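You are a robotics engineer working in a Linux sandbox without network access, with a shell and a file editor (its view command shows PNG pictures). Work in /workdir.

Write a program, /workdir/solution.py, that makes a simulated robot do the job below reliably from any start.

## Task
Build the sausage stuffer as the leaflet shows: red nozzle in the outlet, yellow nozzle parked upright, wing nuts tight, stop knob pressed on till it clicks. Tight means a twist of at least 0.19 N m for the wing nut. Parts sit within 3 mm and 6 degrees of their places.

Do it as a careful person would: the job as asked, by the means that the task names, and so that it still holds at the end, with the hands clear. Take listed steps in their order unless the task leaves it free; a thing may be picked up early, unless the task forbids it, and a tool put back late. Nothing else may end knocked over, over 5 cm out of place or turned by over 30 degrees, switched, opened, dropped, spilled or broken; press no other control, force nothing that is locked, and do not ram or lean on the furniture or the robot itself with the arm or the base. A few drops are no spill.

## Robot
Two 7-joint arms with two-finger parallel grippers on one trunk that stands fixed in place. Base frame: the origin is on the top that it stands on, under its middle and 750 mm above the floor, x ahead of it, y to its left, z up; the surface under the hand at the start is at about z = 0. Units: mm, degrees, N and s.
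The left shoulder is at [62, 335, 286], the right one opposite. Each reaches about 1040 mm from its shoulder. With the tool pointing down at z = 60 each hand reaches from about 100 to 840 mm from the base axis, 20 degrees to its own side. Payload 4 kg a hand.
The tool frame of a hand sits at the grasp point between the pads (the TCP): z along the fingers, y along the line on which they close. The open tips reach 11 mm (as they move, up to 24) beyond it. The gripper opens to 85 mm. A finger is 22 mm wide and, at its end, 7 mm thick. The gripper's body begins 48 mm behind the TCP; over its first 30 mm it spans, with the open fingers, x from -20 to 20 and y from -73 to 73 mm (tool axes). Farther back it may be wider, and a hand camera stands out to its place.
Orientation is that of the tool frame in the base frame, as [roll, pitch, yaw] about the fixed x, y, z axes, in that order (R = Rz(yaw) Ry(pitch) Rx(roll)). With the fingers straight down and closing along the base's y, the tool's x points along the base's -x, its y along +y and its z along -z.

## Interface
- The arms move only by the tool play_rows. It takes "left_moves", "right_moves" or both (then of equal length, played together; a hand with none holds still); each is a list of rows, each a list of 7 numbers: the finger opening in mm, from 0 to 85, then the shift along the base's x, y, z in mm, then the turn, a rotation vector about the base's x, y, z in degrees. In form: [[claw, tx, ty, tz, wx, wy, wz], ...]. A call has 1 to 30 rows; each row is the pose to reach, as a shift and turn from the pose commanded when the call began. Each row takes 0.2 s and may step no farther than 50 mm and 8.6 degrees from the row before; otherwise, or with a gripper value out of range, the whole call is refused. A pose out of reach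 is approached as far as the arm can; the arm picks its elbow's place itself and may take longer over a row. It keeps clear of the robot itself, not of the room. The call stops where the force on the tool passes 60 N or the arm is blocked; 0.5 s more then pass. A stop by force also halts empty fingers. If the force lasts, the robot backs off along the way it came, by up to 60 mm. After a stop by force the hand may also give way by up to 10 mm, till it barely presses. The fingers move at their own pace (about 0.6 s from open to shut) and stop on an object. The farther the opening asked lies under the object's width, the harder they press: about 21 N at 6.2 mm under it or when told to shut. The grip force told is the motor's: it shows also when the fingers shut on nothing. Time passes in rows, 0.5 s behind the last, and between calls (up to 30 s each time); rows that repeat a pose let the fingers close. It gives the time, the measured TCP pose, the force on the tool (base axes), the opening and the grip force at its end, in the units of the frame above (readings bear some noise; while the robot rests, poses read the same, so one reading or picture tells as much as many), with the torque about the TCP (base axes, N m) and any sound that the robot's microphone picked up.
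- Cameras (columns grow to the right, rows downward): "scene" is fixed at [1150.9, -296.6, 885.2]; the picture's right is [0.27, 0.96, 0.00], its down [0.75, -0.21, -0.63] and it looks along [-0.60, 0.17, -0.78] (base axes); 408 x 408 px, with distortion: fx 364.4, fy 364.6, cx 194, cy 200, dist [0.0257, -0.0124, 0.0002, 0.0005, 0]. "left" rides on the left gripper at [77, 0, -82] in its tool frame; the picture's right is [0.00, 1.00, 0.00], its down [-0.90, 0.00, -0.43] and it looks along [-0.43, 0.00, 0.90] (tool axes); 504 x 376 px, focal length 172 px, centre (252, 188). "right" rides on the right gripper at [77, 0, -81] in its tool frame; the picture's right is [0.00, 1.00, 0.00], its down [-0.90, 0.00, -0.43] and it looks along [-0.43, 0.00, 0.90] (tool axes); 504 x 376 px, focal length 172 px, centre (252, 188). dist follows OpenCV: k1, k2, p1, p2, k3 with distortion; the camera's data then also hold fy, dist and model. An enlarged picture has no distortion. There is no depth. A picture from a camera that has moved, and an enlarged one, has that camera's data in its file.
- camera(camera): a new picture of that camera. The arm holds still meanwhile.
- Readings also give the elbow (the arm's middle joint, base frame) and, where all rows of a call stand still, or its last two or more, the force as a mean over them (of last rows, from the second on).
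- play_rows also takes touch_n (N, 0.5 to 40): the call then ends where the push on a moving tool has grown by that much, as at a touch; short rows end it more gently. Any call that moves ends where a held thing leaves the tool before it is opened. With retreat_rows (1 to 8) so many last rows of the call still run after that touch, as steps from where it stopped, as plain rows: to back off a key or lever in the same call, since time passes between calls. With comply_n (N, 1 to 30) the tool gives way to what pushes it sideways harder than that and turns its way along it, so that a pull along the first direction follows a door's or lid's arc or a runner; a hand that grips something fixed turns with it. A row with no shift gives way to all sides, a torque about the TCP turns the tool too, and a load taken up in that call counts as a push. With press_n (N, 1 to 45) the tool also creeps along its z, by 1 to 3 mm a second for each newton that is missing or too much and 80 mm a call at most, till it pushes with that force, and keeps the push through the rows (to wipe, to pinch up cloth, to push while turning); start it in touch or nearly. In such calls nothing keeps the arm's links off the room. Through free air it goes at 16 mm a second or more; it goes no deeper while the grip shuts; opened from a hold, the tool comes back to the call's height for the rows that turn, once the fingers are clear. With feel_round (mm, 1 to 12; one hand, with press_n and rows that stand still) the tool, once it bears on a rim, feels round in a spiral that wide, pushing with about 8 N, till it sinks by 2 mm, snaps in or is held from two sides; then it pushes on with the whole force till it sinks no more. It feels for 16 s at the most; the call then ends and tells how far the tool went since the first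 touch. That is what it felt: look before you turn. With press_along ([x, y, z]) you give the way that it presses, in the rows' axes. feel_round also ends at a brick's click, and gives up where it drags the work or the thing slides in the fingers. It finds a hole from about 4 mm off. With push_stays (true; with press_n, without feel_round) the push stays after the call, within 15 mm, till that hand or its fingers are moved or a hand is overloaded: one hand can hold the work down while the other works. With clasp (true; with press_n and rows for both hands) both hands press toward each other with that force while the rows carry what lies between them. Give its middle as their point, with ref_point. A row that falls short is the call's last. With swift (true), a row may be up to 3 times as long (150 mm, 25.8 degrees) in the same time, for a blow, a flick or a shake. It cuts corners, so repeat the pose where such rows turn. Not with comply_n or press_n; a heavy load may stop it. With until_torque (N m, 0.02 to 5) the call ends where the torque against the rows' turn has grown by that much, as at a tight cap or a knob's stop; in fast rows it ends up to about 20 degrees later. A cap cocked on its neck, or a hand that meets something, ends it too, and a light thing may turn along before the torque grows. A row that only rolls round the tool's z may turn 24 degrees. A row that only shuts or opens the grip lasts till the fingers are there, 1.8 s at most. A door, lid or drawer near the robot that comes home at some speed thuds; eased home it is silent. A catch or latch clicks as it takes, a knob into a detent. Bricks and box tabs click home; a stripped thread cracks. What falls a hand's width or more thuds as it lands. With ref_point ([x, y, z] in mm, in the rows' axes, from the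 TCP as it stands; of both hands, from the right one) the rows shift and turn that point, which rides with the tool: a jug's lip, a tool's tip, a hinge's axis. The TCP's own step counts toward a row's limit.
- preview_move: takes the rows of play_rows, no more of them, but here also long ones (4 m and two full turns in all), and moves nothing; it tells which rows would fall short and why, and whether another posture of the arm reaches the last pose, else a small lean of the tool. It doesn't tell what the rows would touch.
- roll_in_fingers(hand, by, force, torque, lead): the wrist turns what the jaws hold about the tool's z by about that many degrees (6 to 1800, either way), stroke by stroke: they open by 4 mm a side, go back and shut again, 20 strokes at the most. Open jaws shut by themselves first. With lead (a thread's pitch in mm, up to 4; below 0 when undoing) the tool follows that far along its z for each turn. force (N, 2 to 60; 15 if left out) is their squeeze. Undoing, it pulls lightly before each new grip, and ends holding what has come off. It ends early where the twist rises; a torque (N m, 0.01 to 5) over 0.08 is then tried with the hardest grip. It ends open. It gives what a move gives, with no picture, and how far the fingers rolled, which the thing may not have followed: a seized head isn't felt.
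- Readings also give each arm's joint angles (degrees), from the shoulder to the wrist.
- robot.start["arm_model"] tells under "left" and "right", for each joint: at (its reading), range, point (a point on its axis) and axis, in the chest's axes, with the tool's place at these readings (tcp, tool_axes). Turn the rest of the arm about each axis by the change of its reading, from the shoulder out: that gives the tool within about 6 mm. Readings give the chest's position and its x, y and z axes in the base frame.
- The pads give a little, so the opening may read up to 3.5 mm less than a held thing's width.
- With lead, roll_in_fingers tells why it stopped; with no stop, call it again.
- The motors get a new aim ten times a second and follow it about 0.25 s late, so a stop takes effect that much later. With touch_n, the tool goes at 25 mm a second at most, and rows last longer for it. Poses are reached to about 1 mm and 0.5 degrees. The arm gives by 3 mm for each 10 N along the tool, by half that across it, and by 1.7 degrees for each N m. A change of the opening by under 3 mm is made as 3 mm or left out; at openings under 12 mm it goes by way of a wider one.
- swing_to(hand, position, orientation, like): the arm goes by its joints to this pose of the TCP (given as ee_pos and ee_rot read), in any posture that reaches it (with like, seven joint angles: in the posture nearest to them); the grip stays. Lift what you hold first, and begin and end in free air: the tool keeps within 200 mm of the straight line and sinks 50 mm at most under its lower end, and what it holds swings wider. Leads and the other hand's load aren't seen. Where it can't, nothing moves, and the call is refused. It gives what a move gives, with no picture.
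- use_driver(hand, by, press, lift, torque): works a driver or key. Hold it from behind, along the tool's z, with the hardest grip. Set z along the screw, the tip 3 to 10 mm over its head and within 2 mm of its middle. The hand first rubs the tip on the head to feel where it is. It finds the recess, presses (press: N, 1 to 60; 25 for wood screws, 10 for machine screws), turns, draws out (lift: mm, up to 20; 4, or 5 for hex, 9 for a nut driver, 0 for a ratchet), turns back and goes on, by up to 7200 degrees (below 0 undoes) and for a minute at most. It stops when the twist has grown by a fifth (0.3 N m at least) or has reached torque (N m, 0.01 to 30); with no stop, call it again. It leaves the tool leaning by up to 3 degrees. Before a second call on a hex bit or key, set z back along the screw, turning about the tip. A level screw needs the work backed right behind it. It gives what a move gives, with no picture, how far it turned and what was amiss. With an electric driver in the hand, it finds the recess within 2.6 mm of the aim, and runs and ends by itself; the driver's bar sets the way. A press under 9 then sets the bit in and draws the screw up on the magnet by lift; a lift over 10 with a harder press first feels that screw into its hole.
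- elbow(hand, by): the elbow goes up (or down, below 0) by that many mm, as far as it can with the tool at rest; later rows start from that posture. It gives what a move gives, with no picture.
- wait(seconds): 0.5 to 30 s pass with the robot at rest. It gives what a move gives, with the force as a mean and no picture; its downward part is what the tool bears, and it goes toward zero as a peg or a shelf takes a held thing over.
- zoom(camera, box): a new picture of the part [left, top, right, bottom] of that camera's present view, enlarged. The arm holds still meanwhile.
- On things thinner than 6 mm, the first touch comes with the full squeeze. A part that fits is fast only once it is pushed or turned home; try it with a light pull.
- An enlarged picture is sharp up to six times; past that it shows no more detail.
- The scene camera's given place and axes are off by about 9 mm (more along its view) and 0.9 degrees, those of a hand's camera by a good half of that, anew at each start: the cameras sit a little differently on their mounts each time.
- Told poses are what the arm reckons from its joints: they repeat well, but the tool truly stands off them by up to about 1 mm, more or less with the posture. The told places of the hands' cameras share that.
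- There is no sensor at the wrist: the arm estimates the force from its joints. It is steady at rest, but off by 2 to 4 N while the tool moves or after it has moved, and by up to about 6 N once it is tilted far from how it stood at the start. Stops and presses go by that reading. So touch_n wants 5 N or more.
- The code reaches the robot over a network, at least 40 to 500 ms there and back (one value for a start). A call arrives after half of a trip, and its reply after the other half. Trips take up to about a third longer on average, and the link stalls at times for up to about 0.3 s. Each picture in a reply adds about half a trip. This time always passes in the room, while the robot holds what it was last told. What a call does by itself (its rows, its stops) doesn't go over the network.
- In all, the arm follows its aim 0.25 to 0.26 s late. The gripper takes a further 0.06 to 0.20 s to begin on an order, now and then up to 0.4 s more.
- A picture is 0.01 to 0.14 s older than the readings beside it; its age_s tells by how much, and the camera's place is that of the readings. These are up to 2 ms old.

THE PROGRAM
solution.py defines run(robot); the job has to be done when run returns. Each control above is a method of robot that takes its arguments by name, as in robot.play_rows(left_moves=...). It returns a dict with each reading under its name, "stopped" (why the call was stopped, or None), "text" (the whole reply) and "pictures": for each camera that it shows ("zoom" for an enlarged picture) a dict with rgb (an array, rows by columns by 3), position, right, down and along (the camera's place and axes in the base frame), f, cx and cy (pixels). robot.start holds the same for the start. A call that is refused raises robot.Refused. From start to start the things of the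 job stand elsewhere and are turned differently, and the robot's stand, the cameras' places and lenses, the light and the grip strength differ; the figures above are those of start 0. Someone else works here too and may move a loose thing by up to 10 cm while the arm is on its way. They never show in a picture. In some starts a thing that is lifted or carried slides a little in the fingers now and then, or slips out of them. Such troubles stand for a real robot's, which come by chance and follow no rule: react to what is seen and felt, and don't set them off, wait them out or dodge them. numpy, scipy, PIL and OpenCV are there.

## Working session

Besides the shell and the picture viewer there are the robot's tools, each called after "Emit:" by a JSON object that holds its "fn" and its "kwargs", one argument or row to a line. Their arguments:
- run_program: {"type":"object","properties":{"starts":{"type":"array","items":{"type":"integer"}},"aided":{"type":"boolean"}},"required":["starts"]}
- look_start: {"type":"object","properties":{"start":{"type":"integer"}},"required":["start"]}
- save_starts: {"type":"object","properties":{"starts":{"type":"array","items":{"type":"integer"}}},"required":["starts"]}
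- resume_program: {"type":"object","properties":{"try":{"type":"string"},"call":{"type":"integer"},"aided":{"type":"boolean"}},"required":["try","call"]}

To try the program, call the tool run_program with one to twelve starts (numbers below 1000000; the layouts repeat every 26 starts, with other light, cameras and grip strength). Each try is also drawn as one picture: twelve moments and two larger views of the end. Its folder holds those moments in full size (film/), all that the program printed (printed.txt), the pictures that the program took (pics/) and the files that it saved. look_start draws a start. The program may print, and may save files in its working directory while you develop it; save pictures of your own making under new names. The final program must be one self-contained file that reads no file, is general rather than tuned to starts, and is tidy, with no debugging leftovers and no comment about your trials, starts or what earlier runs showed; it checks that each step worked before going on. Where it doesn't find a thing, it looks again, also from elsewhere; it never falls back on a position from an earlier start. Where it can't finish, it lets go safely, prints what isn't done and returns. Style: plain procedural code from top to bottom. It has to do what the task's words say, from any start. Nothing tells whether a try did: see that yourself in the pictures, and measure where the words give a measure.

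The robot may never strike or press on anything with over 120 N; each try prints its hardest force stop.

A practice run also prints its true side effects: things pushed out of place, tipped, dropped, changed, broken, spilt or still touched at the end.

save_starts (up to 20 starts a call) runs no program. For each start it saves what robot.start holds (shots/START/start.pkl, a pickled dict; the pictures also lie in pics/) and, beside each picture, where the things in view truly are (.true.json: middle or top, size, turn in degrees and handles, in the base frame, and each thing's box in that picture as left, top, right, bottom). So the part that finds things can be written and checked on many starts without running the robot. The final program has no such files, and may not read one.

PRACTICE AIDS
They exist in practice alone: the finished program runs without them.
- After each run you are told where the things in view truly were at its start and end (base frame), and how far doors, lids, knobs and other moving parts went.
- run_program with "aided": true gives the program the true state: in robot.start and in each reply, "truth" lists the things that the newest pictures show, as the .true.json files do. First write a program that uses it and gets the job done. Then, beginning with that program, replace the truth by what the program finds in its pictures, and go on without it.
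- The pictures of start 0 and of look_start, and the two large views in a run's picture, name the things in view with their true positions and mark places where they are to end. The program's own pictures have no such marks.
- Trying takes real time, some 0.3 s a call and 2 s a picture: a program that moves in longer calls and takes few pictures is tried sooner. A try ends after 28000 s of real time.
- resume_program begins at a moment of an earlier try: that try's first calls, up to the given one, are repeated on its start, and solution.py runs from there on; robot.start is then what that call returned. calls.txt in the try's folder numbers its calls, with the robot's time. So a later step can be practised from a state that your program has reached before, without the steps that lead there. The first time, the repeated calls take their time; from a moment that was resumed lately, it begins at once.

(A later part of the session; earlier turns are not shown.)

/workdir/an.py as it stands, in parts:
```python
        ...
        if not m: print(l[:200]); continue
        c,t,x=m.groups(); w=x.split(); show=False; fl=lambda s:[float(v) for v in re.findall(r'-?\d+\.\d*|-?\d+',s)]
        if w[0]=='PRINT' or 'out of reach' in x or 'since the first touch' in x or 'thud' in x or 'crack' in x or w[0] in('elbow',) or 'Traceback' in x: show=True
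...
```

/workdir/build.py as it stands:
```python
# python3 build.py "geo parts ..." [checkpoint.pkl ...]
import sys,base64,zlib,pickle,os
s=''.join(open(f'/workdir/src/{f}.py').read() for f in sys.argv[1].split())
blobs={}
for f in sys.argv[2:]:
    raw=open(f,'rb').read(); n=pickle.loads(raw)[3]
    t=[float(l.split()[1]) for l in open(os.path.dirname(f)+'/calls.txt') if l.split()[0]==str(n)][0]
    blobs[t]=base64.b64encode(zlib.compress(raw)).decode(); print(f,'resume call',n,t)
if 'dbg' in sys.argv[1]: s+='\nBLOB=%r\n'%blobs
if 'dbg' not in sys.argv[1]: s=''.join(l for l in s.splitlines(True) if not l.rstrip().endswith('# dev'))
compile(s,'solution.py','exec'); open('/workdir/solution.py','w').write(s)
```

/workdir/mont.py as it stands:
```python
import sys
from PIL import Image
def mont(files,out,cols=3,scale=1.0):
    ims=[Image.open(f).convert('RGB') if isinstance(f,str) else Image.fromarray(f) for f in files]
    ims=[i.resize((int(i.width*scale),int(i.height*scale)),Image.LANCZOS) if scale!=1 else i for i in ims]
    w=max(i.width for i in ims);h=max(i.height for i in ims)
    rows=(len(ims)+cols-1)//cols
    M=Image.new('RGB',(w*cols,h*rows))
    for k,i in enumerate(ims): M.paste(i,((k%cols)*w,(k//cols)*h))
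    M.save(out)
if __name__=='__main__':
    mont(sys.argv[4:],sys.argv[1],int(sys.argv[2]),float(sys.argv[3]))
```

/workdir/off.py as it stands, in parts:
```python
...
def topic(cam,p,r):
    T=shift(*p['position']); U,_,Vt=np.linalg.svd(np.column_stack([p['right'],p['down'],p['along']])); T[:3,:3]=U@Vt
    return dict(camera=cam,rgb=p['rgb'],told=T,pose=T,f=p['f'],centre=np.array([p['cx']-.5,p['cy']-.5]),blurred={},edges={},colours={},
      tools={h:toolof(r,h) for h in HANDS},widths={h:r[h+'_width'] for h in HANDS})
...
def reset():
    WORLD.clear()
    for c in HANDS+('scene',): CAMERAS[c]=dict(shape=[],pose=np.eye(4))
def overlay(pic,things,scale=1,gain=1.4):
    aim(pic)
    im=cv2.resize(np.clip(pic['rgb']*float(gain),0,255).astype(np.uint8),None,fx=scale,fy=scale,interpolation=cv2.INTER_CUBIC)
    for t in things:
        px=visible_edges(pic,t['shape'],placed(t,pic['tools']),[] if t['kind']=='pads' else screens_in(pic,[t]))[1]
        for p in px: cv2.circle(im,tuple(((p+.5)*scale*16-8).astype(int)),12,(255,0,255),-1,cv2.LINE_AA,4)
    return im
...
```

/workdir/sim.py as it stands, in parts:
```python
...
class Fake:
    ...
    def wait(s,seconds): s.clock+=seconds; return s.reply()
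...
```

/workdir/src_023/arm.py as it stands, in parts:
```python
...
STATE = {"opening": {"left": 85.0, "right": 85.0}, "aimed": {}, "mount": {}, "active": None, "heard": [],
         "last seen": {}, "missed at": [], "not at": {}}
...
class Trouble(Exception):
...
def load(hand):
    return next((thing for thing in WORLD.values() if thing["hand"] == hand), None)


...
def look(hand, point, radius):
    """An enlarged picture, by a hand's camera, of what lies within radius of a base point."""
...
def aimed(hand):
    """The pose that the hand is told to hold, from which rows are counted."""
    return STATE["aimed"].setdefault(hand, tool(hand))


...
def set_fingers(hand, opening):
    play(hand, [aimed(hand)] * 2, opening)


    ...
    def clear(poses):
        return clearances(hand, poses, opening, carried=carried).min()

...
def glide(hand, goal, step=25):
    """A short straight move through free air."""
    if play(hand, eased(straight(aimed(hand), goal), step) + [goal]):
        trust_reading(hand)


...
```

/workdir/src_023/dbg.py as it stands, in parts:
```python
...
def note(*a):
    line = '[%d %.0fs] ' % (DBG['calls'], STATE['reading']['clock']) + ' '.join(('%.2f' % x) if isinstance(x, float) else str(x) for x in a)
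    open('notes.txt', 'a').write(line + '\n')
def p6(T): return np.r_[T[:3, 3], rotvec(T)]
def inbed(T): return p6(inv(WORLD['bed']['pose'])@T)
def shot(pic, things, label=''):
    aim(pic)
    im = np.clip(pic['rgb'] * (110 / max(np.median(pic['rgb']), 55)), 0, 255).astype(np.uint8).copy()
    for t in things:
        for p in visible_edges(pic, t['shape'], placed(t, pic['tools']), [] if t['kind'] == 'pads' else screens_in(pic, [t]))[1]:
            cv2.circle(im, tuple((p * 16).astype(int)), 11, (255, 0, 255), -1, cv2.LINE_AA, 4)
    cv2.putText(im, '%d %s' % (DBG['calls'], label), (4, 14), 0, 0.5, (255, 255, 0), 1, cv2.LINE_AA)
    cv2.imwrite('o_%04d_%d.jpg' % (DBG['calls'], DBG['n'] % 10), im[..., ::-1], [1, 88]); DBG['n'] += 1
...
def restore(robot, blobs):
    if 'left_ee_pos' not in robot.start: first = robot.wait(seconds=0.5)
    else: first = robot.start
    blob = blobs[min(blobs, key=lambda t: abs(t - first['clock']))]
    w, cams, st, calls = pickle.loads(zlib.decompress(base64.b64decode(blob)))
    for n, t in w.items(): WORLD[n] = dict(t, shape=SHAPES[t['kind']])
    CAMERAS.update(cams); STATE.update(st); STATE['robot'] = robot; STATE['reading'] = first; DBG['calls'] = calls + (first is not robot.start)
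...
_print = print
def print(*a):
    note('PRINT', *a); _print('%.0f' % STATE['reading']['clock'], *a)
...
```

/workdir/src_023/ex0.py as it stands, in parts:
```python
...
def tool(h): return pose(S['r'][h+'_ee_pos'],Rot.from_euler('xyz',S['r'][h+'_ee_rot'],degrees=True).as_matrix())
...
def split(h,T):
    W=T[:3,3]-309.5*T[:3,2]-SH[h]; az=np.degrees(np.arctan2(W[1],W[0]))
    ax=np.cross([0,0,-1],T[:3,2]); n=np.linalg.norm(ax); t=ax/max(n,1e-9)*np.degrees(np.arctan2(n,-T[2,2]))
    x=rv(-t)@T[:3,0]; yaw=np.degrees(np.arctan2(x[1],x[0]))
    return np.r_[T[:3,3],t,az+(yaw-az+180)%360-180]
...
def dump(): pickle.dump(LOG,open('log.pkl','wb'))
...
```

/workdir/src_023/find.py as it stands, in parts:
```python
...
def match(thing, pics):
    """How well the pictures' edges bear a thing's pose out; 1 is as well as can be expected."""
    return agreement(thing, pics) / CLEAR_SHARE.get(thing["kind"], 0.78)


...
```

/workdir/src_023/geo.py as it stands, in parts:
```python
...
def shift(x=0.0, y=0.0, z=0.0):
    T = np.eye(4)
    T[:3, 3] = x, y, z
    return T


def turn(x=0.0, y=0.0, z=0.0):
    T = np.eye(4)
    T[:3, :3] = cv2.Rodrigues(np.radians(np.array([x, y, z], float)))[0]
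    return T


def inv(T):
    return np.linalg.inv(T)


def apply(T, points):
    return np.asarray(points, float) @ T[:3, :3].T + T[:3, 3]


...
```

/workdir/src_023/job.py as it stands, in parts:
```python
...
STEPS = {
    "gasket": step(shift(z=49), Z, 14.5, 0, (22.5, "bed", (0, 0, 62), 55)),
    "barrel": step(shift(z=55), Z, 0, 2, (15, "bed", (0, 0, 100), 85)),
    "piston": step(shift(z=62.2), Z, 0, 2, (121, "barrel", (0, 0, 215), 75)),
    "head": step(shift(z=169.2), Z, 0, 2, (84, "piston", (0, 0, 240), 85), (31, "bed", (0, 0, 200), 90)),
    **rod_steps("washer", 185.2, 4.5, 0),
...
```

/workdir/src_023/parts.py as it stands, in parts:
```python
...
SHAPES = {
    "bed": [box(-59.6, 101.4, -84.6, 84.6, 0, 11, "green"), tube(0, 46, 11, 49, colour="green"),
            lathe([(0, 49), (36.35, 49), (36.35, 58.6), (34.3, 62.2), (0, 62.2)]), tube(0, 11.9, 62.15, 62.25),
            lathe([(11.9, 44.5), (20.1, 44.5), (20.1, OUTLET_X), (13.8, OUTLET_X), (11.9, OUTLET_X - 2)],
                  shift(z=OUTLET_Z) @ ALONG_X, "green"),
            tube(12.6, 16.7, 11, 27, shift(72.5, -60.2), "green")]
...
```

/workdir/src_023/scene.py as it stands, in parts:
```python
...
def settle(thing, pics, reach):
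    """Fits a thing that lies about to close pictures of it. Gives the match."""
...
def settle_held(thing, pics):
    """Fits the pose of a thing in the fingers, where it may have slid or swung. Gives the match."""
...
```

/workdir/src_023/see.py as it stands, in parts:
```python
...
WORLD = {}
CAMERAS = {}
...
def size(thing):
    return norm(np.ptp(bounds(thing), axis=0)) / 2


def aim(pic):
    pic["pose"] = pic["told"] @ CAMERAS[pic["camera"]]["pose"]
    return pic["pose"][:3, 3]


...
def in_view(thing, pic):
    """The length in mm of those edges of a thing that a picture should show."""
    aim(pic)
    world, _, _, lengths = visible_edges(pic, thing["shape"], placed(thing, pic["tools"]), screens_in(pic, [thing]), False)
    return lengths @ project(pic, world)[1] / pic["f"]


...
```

Emit:
{"fn": "resume_program", "kwargs": {
  "try": "023_start158",
  "call": 277
}}

```text
start 158: the program ran to its end; ended at 661 s after 3 calls; force stops 0; side effects: ww stuffer nut2 is still touched; picture: runs/025_start158/film.png
truly, at the start (base frame, mm): barrel gasket middle [755.0, -295.0, 23.0], turned 135.0 degrees; stuffer barrel middle [543.0, -169.0, 72.0], turned 42.0 degrees; stuffer piston middle [634.0, -244.0, 104.0], turned -41.0 degrees; gear head middle [194.0, 130.0, 38.0], turned -99.0 degrees; thick washer middle [668.0, -32.0, 22.0], turned 135.0 degrees; thick washer middle [629.0, 7.0, 22.0], turned 135.0 degrees; stuffer crank middle [732.0, -137.0, 25.0], turned 135.0 degrees; wide nozzle middle [338.0, 278.0, 34.0], turned 169.0 degrees; thin nozzle middle [392.0, 160.0, 70.0], turned -140.0 degrees; nozzle fork middle [503.0, 133.0, 47.0], turned 135.0 degrees; wing nut middle [584.0, 140.0, 11.0], turned 165.0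 degrees; wing nut middle [340.0, -148.0, 8.0], turned 136.0 degrees; stop knob middle [652.0, 74.0, 13.0], turned 131.0 degrees; sausage stuffer leaflet middle [467.0, -412.0, 133.0], turned 136.0 degrees; stuffer bed middle [445.0, -49.0, 113.0], turned 135.0 degrees; stuffer board middle [484.0, -25.0, 16.0], turned 135.0 degrees
truly, at the end (base frame, mm): barrel gasket middle [460.0, -64.0, 65.0], turned -133.0 degrees; stuffer barrel middle [459.0, -64.0, 128.0], turned 60.0 degrees; stuffer piston middle [460.0, -64.0, 167.0], turned -13.0 degrees; gear head middle [474.0, -78.0, 208.0], turned 135.0 degrees; thick washer middle [413.0, -110.0, 200.0], turned -157.0 degrees; thick washer middle [506.0, -17.0, 200.0], turned 111.0 degrees; stuffer crank middle [732.0, -137.0, 25.0], turned 135.0 degrees; wide nozzle middle [338.0, 278.0, 34.0], turned 179.0 degrees; thin nozzle middle [392.0, 160.0, 70.0], turned -140.0 degrees; nozzle fork middle [503.0, 133.0, 47.0], turned 135.0 degrees; wing nut middle [413.0, -111.0, 212.0], turned 125.0 degrees; wing nut middle [344.0, -144.0, 55.0], turned 142.0 degrees; stop knob middle [652.0, 74.0, 13.0], turned 131.0 degrees; stuffer bed middle [445.0, -49.0, 113.0], turned 135.0 degrees; stuffer board middle [485.0, -25.0, 16.0], turned 135.0 degrees; sausage stuffer leaflet middle [467.0, -412.0, 133.0], turned 136.0 degrees
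```

```bash
cd /workdir && python3 mont.py /tmp/a.png 3 1 runs/023_start172/o_0232*.jpg runs/024_start172/o_*.jpg runs/023_start158/o_0275*.jpg runs/025_start158/o_*.jpg; cat runs/024*/notes.txt runs/025*/notes.txt
```

```text
[264 556s] 16.80
[264 661s] 16.70
```

View /tmp/a.png

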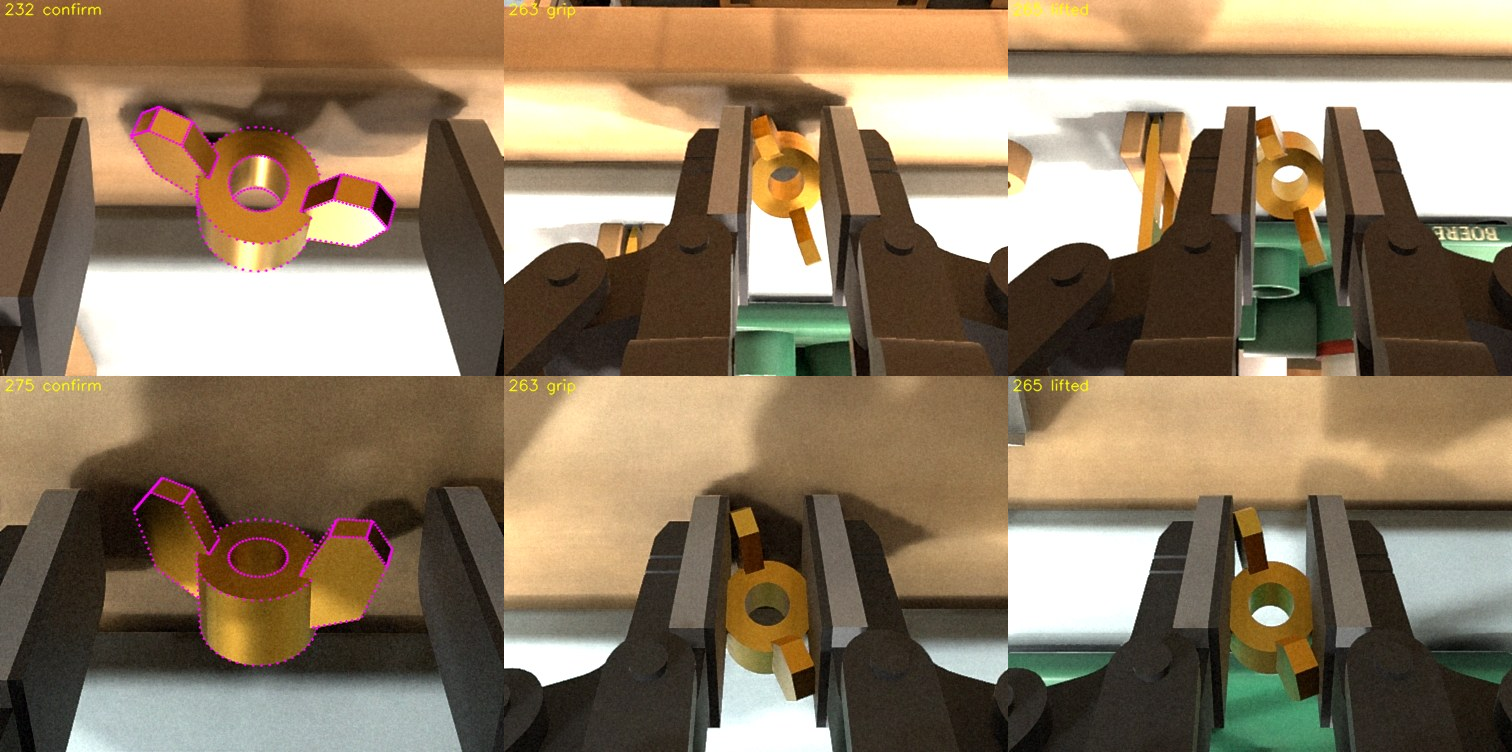

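```bash
cd /workdir && sed -n '/checkpoint nut 1/,/held nut/p' runs/023_start156/notes.txt | sed 's/  */ /g' | cut -c1-170 | head -20; sed -n '/checkpoint nut 2/,/held nut/p' runs/023_start169/notes.txt | sed 's/  */ /g' | cut -c1-170 | head -20; python3 mont.py /tmp/a.png 4 0.7 runs/023_start156/o_0187*.jpg runs/023_start156/o_019[0-5]*.jpg runs/023_start169/o_0263*.jpg runs/023_start169/o_02{66,67,68,69,70}*.jpg 2>/dev/null; ls runs/023_start156/o_01[89]* runs/023_start169/o_02[67]*
```

```text
[166 313s] checkpoint nut 1 cpu 129
[166 313s] take nut 1 left cost 5.83 span 4 lean 20.04
[169 326s] confirm nut 1 [ 0.15 0.66 -0.25 0.14 0.27 -1.12] 1.17 [ 77.86 -170.54 -0.06 -0.11 0.18 155.41]
[172 330s] confirm nut 1 [ 0.38 0.43 0. 0.03 0.1 -0. ] 1.10 [ 77.34 -170.77 -0.05 -0.24 0.26 155.41]
[174 334s] width 4.10 off [-0.02 -0.22 0.55 -0.09 -0.17 -0.02] F [-0.3 -2.3 0.6]
[179 347s] play_rows stopped in row 7 (left hand): the force on the tool changed by as much as was asked; the commanded pose now lies on the row's line, as far along as t
[180 349s] play_rows stopped in row 3 (left hand): the force on the tool changed by as much as was asked; the commanded pose now lies on the row's line, as far along as t
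[181 350s] play_rows stopped in row 4 (left hand): the force on the tool changed by as much as was asked; the commanded pose now lies on the row's line, as far along as t
[182 352s] play_rows stopped in row 4 (left hand): the force on the tool changed by as much as was asked; the commanded pose now lies on the row's line, as far along as t
[182 352s] set down nut 1 [342.54 83.48 3.47 1.25 0.86 74.95] [343.94 82.71 2.98 -0.01 0.01 74.86]
[184 355s] take nut 1 right cost 3.07 span 18 lean 1.42
[187 367s] confirm nut 1 [14.53 -2.57 -0.26 1.41 -0.19 8.25] 0.00 [336.28 70.12 -0.02 -0.01 -0.01 -96.79]
[187 367s] PRINT nut 1: it is not where it was seen
[192 376s] found nut 1 1.09 [ 287.33 54.3 -0.12 -0.42 -0.01 -121.76]
[192 376s] take nut 1 right cost 2.87 span 18 lean 0.34
[194 381s] confirm nut 1 [-0.39 0.17 -0. 0.03 0.05 -0.4 ] 1.36 [ 287.68 54.55 -0.13 -0.34 -0.02 -122.16]
[197 386s] confirm nut 1 [-0.19 0.11 0.28 0.05 0.23 -0.06] 1.32 [ 287.87 54.65 0.16 -0.07 0.06 -122.23]
[198 388s] width 18.00 off [ 0.33 0.09 -0.21 0.38 -0.08 0.08] F [-0.2 0.3 0.8]
[201 394s] bed [-0.02 -0.08 0.39 0. 0. -0.13] 0.94 1593.04
[202 394s] held nut [-0.79 -0.13 -0.45] [-0.05 -0.01 0. ] 1.29
[241 536s] checkpoint nut 2 cpu 115
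[241 536s] take nut 2 left cost 4.50 span 4 lean 14.11
[248 560s] confirm nut 2 [ 1.14 0.75 2.15 0.17 -0.18 -0.65] 1.29 [175.82 135.8 -10.07 -14.35 0.71 -44.47]
[251 566s] confirm nut 2 [ 0.17 0.28 -0.19 0.4 -0.11 -0.08] 1.12 [176.11 135.83 -10.31 -14.01 0.44 -44.53]
[252 568s] width 4.00 off [-0.03 0.31 -0.1 -0.04 0.5 0.22] F [ 0. -1. 0.2]
[257 581s] play_rows stopped in row 7 (left hand): the force on the tool changed by as much as was asked; the commanded pose now lies on the row's line, as far along as t
[258 582s] set down nut 2 [340.46 60.13 0.54 0.21 -0.03 75.01] [340.91 60.01 3.07 -0.01 -0.01 75.09]
[260 586s] take nut 2 right cost 3.05 span 18 lean 0.20
[263 598s] confirm nut 2 [ 6.1 -6.7 -0.03 -0.15 0.23 20.85] 0.16 [348.51 64.29 0.06 -0.09 0.03 95.86]
[263 598s] PRINT nut 2: it is not where it was seen
[268 607s] found nut 2 1.14 [ 361.74 53.44 -0.07 0.46 0.25 -107.06]
[268 607s] take nut 2 right cost 2.67 span 18 lean 0.45
[270 612s] confirm nut 2 [ 0.14 -0.63 -0.11 -0. 0.5 -0.02] 1.26 [362.38 53.38 -0.17 -0.09 0. 72.92]
[273 617s] confirm nut 2 [ 0.01 -0.18 -0.12 -0.02 0.06 0.09] 1.29 [362.55 53.34 -0.3 -0.15 0.04 73.02]
[275 621s] width 18.00 off [ 0.4 -0.42 0.48 -0.12 -0.12 0.17] F [-0.5 -1.5 0.3]
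[278 629s] bed [-1.82 0.78 -0.29 0. -0. -0.31] 0.95 1809.15
[279 629s] held nut [-0.3 -0.1 0.15] [-0.01 0.15 0.07] 1.25
runs/023_start156/o_0187_2.jpg
runs/023_start156/o_0192_3.jpg
runs/023_start156/o_0192_4.jpg
runs/023_start156/o_0194_5.jpg
runs/023_start156/o_0197_6.jpg
runs/023_start169/o_0263_1.jpg
runs/023_start169/o_0268_2.jpg
runs/023_start169/o_0268_3.jpg
runs/023_start169/o_0270_4.jpg
runs/023_start169/o_0273_5.jpg
runs/023_start169/o_0279_6.jpg
```

```bash
cd /workdir && sed -n 178,190p runs/023_start156/calls.txt | cut -c1-150; cat > solution.py <<'E'
def run(robot):
    robot.wait(seconds=0.5)
E
```

```text
178 345.2 s play_rows
179 347.4 s play_rows
180 348.9 s play_rows
181 350.4 s play_rows
182 351.9 s play_rows
183 353.3 s play_rows
184 355.2 s play_rows
185 361.8 s play_rows
186 367.4 s play_rows
187 367.5 s zoom
188 369.4 s wait
189 373.0 s play_rows
190 373.2 s zoom
```

Emit:
{"fn": "resume_program", "kwargs": {
  "try": "023_start156",
  "call": 185
}}

```text
start 156: the program ran to its end; ended at 363 s after 1 calls; force stops 0; side effects: none; picture: runs/026_start156/film.png
truly, at the start (base frame, mm): barrel gasket middle [755.0, -365.0, 23.0], turned 135.0 degrees; stuffer barrel middle [608.0, -308.0, 72.0], turned 51.0 degrees; stuffer piston middle [827.0, -258.0, 104.0], turned -54.0 degrees; gear head middle [201.0, 127.0, 38.0], turned -64.0 degrees; thick washer middle [668.0, -102.0, 22.0], turned 135.0 degrees; thick washer middle [629.0, -63.0, 22.0], turned 135.0 degrees; stuffer crank middle [732.0, -208.0, 25.0], turned 135.0 degrees; wide nozzle middle [338.0, 207.0, 34.0], turned 169.0 degrees; thin nozzle middle [383.0, 125.0, 70.0], turned 131.0 degrees; nozzle fork middle [503.0, 63.0, 47.0],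 turned 135.0 degrees; wing nut middle [524.0, 41.0, 23.0], turned 111.0 degrees; wing nut middle [560.0, 105.0, 11.0], turned 77.0 degrees; stop knob middle [530.0, -28.0, 26.0], turned -12.0 degrees; stuffer bed middle [445.0, -119.0, 113.0], turned 135.0 degrees; sausage stuffer leaflet middle [431.0, -487.0, 133.0], turned 133.0 degrees; stuffer board middle [484.0, -95.0, 16.0], turned 135.0 degrees
truly, at the end (base frame, mm): barrel gasket middle [459.0, -134.0, 65.0], turned -127.0 degrees; stuffer barrel middle [460.0, -135.0, 128.0], turned 84.0 degrees; stuffer piston middle [459.0, -135.0, 167.0], turned -28.0 degrees; gear head middle [474.0, -148.0, 208.0], turned 135.0 degrees; thick washer middle [414.0, -181.0, 200.0], turned -163.0 degrees; thick washer middle [507.0, -88.0, 200.0], turned 149.0 degrees; stuffer crank middle [732.0, -208.0, 25.0], turned 135.0 degrees; wide nozzle middle [338.0, 207.0, 34.0], turned 169.0 degrees; thin nozzle middle [383.0, 125.0, 70.0], turned 131.0 degrees; nozzle fork middle [503.0, 63.0, 47.0], turned 135.0 degrees; wing nut middle [148.0, 64.0, 23.0], turned 30.0 degrees; wing nut middle [560.0, 105.0, 11.0], turned 77.0 degrees; stop knob middle [530.0, -28.0, 26.0], turned -12.0 degrees; sausage stuffer leaflet middle [431.0, -487.0, 133.0], turned 133.0 degrees
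```

```bash
cd /workdir && cat > src/ex4.py <<'E'
def run(robot):
    restore(robot, BLOB); STATE['aimed'].clear(); h='left'; STATE['opening'][h]=0; del WORLD['nut 1']
    try:
        p=apply(tool(h),[0,0,22]); note(p6(tool(h)), inbed(tool(h)))
        shot(look(h, p, 45), [], 'grip')
        set_fingers(h, 15)
        shot(look(h, p, 45), [], 'open')
        glide(h, aimed(h) @ shift(z=-45), 16)
        shot(look(h, p, 45), [], 'back')
    except Exception: _print(traceback.format_exc()[-600:])
    dump()
E
python3 build.py "geo parts see find arm grip scene job dbg ex4" runs/023_start156/cp_nut_1.pkl
```

```text
runs/023_start156/cp_nut_1.pkl resume call 166 313.1
```

Emit:
{"fn": "resume_program", "kwargs": {
  "try": "023_start156",
  "call": 182
}}

```text
start 156: the program ran to its end; ended at 356 s after 5 calls; force stops 0; side effects: none; picture: runs/027_start156/film.png
truly, at the start (base frame, mm): barrel gasket middle [755.0, -365.0, 23.0], turned 135.0 degrees; stuffer barrel middle [608.0, -308.0, 72.0], turned 51.0 degrees; stuffer piston middle [827.0, -258.0, 104.0], turned -54.0 degrees; gear head middle [201.0, 127.0, 38.0], turned -64.0 degrees; thick washer middle [668.0, -102.0, 22.0], turned 135.0 degrees; thick washer middle [629.0, -63.0, 22.0], turned 135.0 degrees; stuffer crank middle [732.0, -208.0, 25.0], turned 135.0 degrees; wide nozzle middle [338.0, 207.0, 34.0], turned 169.0 degrees; thin nozzle middle [383.0, 125.0, 70.0], turned 131.0 degrees; nozzle fork middle [503.0, 63.0, 47.0], turned 135.0 degrees; wing nut middle [524.0, 41.0, 23.0], turned 111.0 degrees; wing nut middle [560.0, 105.0, 11.0], turned 77.0 degrees; stop knob middle [530.0, -28.0, 26.0], turned -12.0 degrees; stuffer bed middle [445.0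, -119.0, 113.0], turned 135.0 degrees; sausage stuffer leaflet middle [431.0, -487.0, 133.0], turned 133.0 degrees; stuffer board middle [484.0, -95.0, 16.0], turned 135.0 degrees
truly, at the end (base frame, mm): barrel gasket middle [459.0, -134.0, 65.0], turned -127.0 degrees; stuffer barrel middle [460.0, -135.0, 128.0], turned 84.0 degrees; stuffer piston middle [459.0, -135.0, 167.0], turned -28.0 degrees; gear head middle [474.0, -148.0, 208.0], turned 135.0 degrees; thick washer middle [414.0, -181.0, 200.0], turned -163.0 degrees; thick washer middle [507.0, -88.0, 200.0], turned 149.0 degrees; stuffer crank middle [732.0, -208.0, 25.0], turned 135.0 degrees; wide nozzle middle [338.0, 207.0, 34.0], turned 169.0 degrees; thin nozzle middle [383.0, 125.0, 70.0], turned 131.0 degrees; nozzle fork middle [503.0, 63.0, 47.0], turned 135.0 degrees; wing nut middle [148.0, 64.0, 23.0], turned 30.0 degrees; wing nut middle [560.0, 105.0, 11.0], turned 77.0 degrees; stop knob middle [530.0, -28.0, 26.0], turned -12.0 degrees; stuffer bed middle [445.0, -119.0, 113.0], turned 135.0 degrees; stuffer board middle [484.0, -95.0, 16.0], turned 135.0 degrees; sausage stuffer leaflet middle [431.0, -487.0, 133.0], turned 133.0 degrees
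```

```bash
cd /workdir && python3 mont.py /tmp/a.png 4 0.8 runs/023_start156/o_0172*.jpg runs/027_start156/o_*.jpg; cat runs/027*/notes.txt
```

```text
[166 352s] [ 168.8    28.2    37.3  -120.11   69.08   63.96] [320.92  89.39  25.39  16.14 122.98  -8.94]
```

View /tmp/a.png

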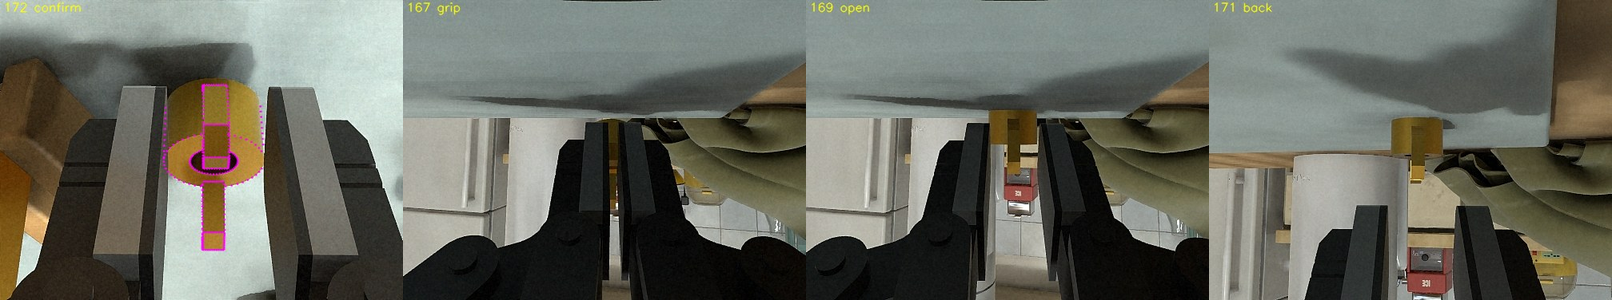

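```bash
cd /workdir && cat > t14.py <<'E'
# replay helpers: state at a checkpoint, picture of a call
import os; os.environ['SRC']='geo parts see find arm grip scene job'
from off import *
import off; G=vars(off)
G['note']=lambda *a:None; G['shot']=lambda *a:None; G['inbed']=inbed=lambda T: p6(inv(WORLD['bed']['pose'])@T)
def state(d,cp):
    reset(); w,cams,st,n=pickle.load(open(f'runs/{d}/cp_{cp}.pkl','rb')); CAMERAS.update(cams); STATE.update(st)
    for k,t in w.items(): WORLD[k]=dict(t,shape=SHAPES[t['kind']])
    G['LOG']=pickle.load(open(f'runs/{d}/log.pkl','rb'))
def pic(call,off=0):
    log=G['LOG']; i=call-1-off; nm,kw,r=log[i]; assert nm=='zoom',nm
    last=[x[2] for x in log[:i] if 'left_width' in x[2]][-1]; STATE['reading']=last
    p=topic(kw['camera'],r['pictures']['zoom'],last); aim(p); return p
E
python3 - <<'E'
from t14 import *
for d,cp,call,name,c0 in (('023_start156','nut_1',177,'nut 1',172),('023_start169','nut_2',255,'nut 2',251)):
    state(d,cp); p0=pic(c0); th=WORLD[name]; settle(th,[p0],8); T=inv(p0['tools']['left'])@th['pose']
    p=pic(call); th.update(hand='left',pose=T); print('start',match(th,[p]),in_view(th,p)); a=overlay(p,[th])
    q=settle_held(th,[p]); print(q,in_view(th,p),p6(inv(T)@th['pose']))
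    cv2.imwrite(f'/tmp/{cp}.png',np.hstack([a,overlay(p,[th])])[...,::-1])
E
python3 mont.py /tmp/a.png 2 0.7 /tmp/nut_1.png /tmp/nut_2.png
```

```text
start 0.34497431997039857 123.08408925449332
0.6604301394891181 122.9222446904738 [ 0.17  0.58  0.68  0.21  0.05 -0.52]
start 0.4241410474617546 68.28766552811054
0.6729841427782732 67.77365790224223 [-0.18 -0.36 -0.48 -0.69 -0.2  -0.16]
```

View /tmp/a.png

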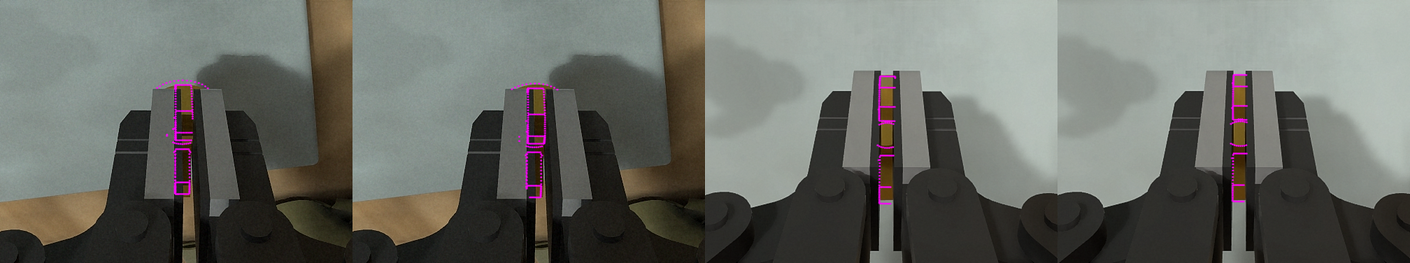

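```bash
cd /workdir && python3 - <<'E'
from t14 import *
import re
for d in ('023_start156','023_start168'):
    L=open(f'runs/{d}/notes.txt').read().split('\n'); out=[]
    for name in STEPS:
        state(d,name.replace(' ','_')); i=[k for k,l in enumerate(L) if 'checkpoint '+name in l][0]
        h=[k for k in range(i,len(L)) if '] held ' in L[k]][0]; c=[k for k in range(i,h) if '] confirm '+name in L[k]][-1]
        call=lambda k:int(L[k][1:].split()[0])
        p0=pic(call(c)); th=WORLD[name]; v=[float(x) for x in re.findall(r'-?\d+\.\d*',L[c].split('[')[-1])]
        T=WORLD['bed']['pose']@shift(*v[:3])@turn(*v[3:]); hand=p0['camera']
        p=pic(call(h)); th.update(hand=hand,pose=inv(p0['tools'][hand])@T); q=settle_held(th,[p])
        out.append('%s %.2f %.0f/%.0f=%.1f'%(name,q,in_view(th,p),size(th),in_view(th,p)/size(th)))
    print(out)
E
```

```text
['gasket 1.08 506/61=8.3', 'barrel 1.00 597/83=7.2', 'piston 1.09 425/105=4.0', 'head 1.06 1205/106=11.4', 'washer 1 0.90 131/16=8.0', 'washer 2 0.87 134/16=8.2', 'nut 1 1.28 187/24=7.9', 'nut 2 1.30 171/24=7.3', 'knob 0.93 132/23=5.7', 'crank 0.89 524/67=7.8', 'red nozzle 1.11 348/62=5.6', 'fork 1.27 315/42=7.4', 'yellow nozzle 1.04 359/62=5.8']
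['gasket 1.03 533/61=8.8', 'barrel 0.93 624/83=7.6', 'piston 0.96 487/105=4.6', 'head 1.00 1089/106=10.3', 'washer 1 0.77 125/16=7.6', 'washer 2 0.90 132/16=8.1', 'nut 1 1.21 185/24=7.9', 'nut 2 1.17 195/24=8.3', 'knob 0.80 131/23=5.7', 'crank 0.99 509/67=7.6', 'red nozzle 1.03 363/62=5.8', 'fork 1.22 318/42=7.5', 'yellow nozzle 1.03 367/62=5.9']
```

```bash
cd /workdir && ls && wc -l src/*.py
```

```text
an.py
bedP.pkl
bedP2.pkl
body.py
build.py
cal009.pkl
dry.sh
fl.py
kin0.py
lib0.py
m2.py
m3.py
m_bed.py
m_fin.py
m_parts.py
mfit.py
mont.py
mrun.py
nt.sh
off.py
pics
q.py
q2.py
runs
shots
sim.py
solution.py
src
src_019
src_023
start0
t.py
t10.py
t11.py
t12.py
t13.py
t14.py
t2.py
t3.py
t4.py
t5.py
t6.py
t7.py
t8.py
t9.py
tr.py
why.py
   349 src/arm.py
    63 src/dbg.py
    80 src/ex0.py
   186 src/ex1.py
   158 src/ex2.py
    18 src/ex3.py
    11 src/ex4.py
   225 src/find.py
   257 src/geo.py
   147 src/grip.py
   589 src/job.py
   134 src/parts.py
   239 src/scene.py
   217 src/see.py
  2673 total
```

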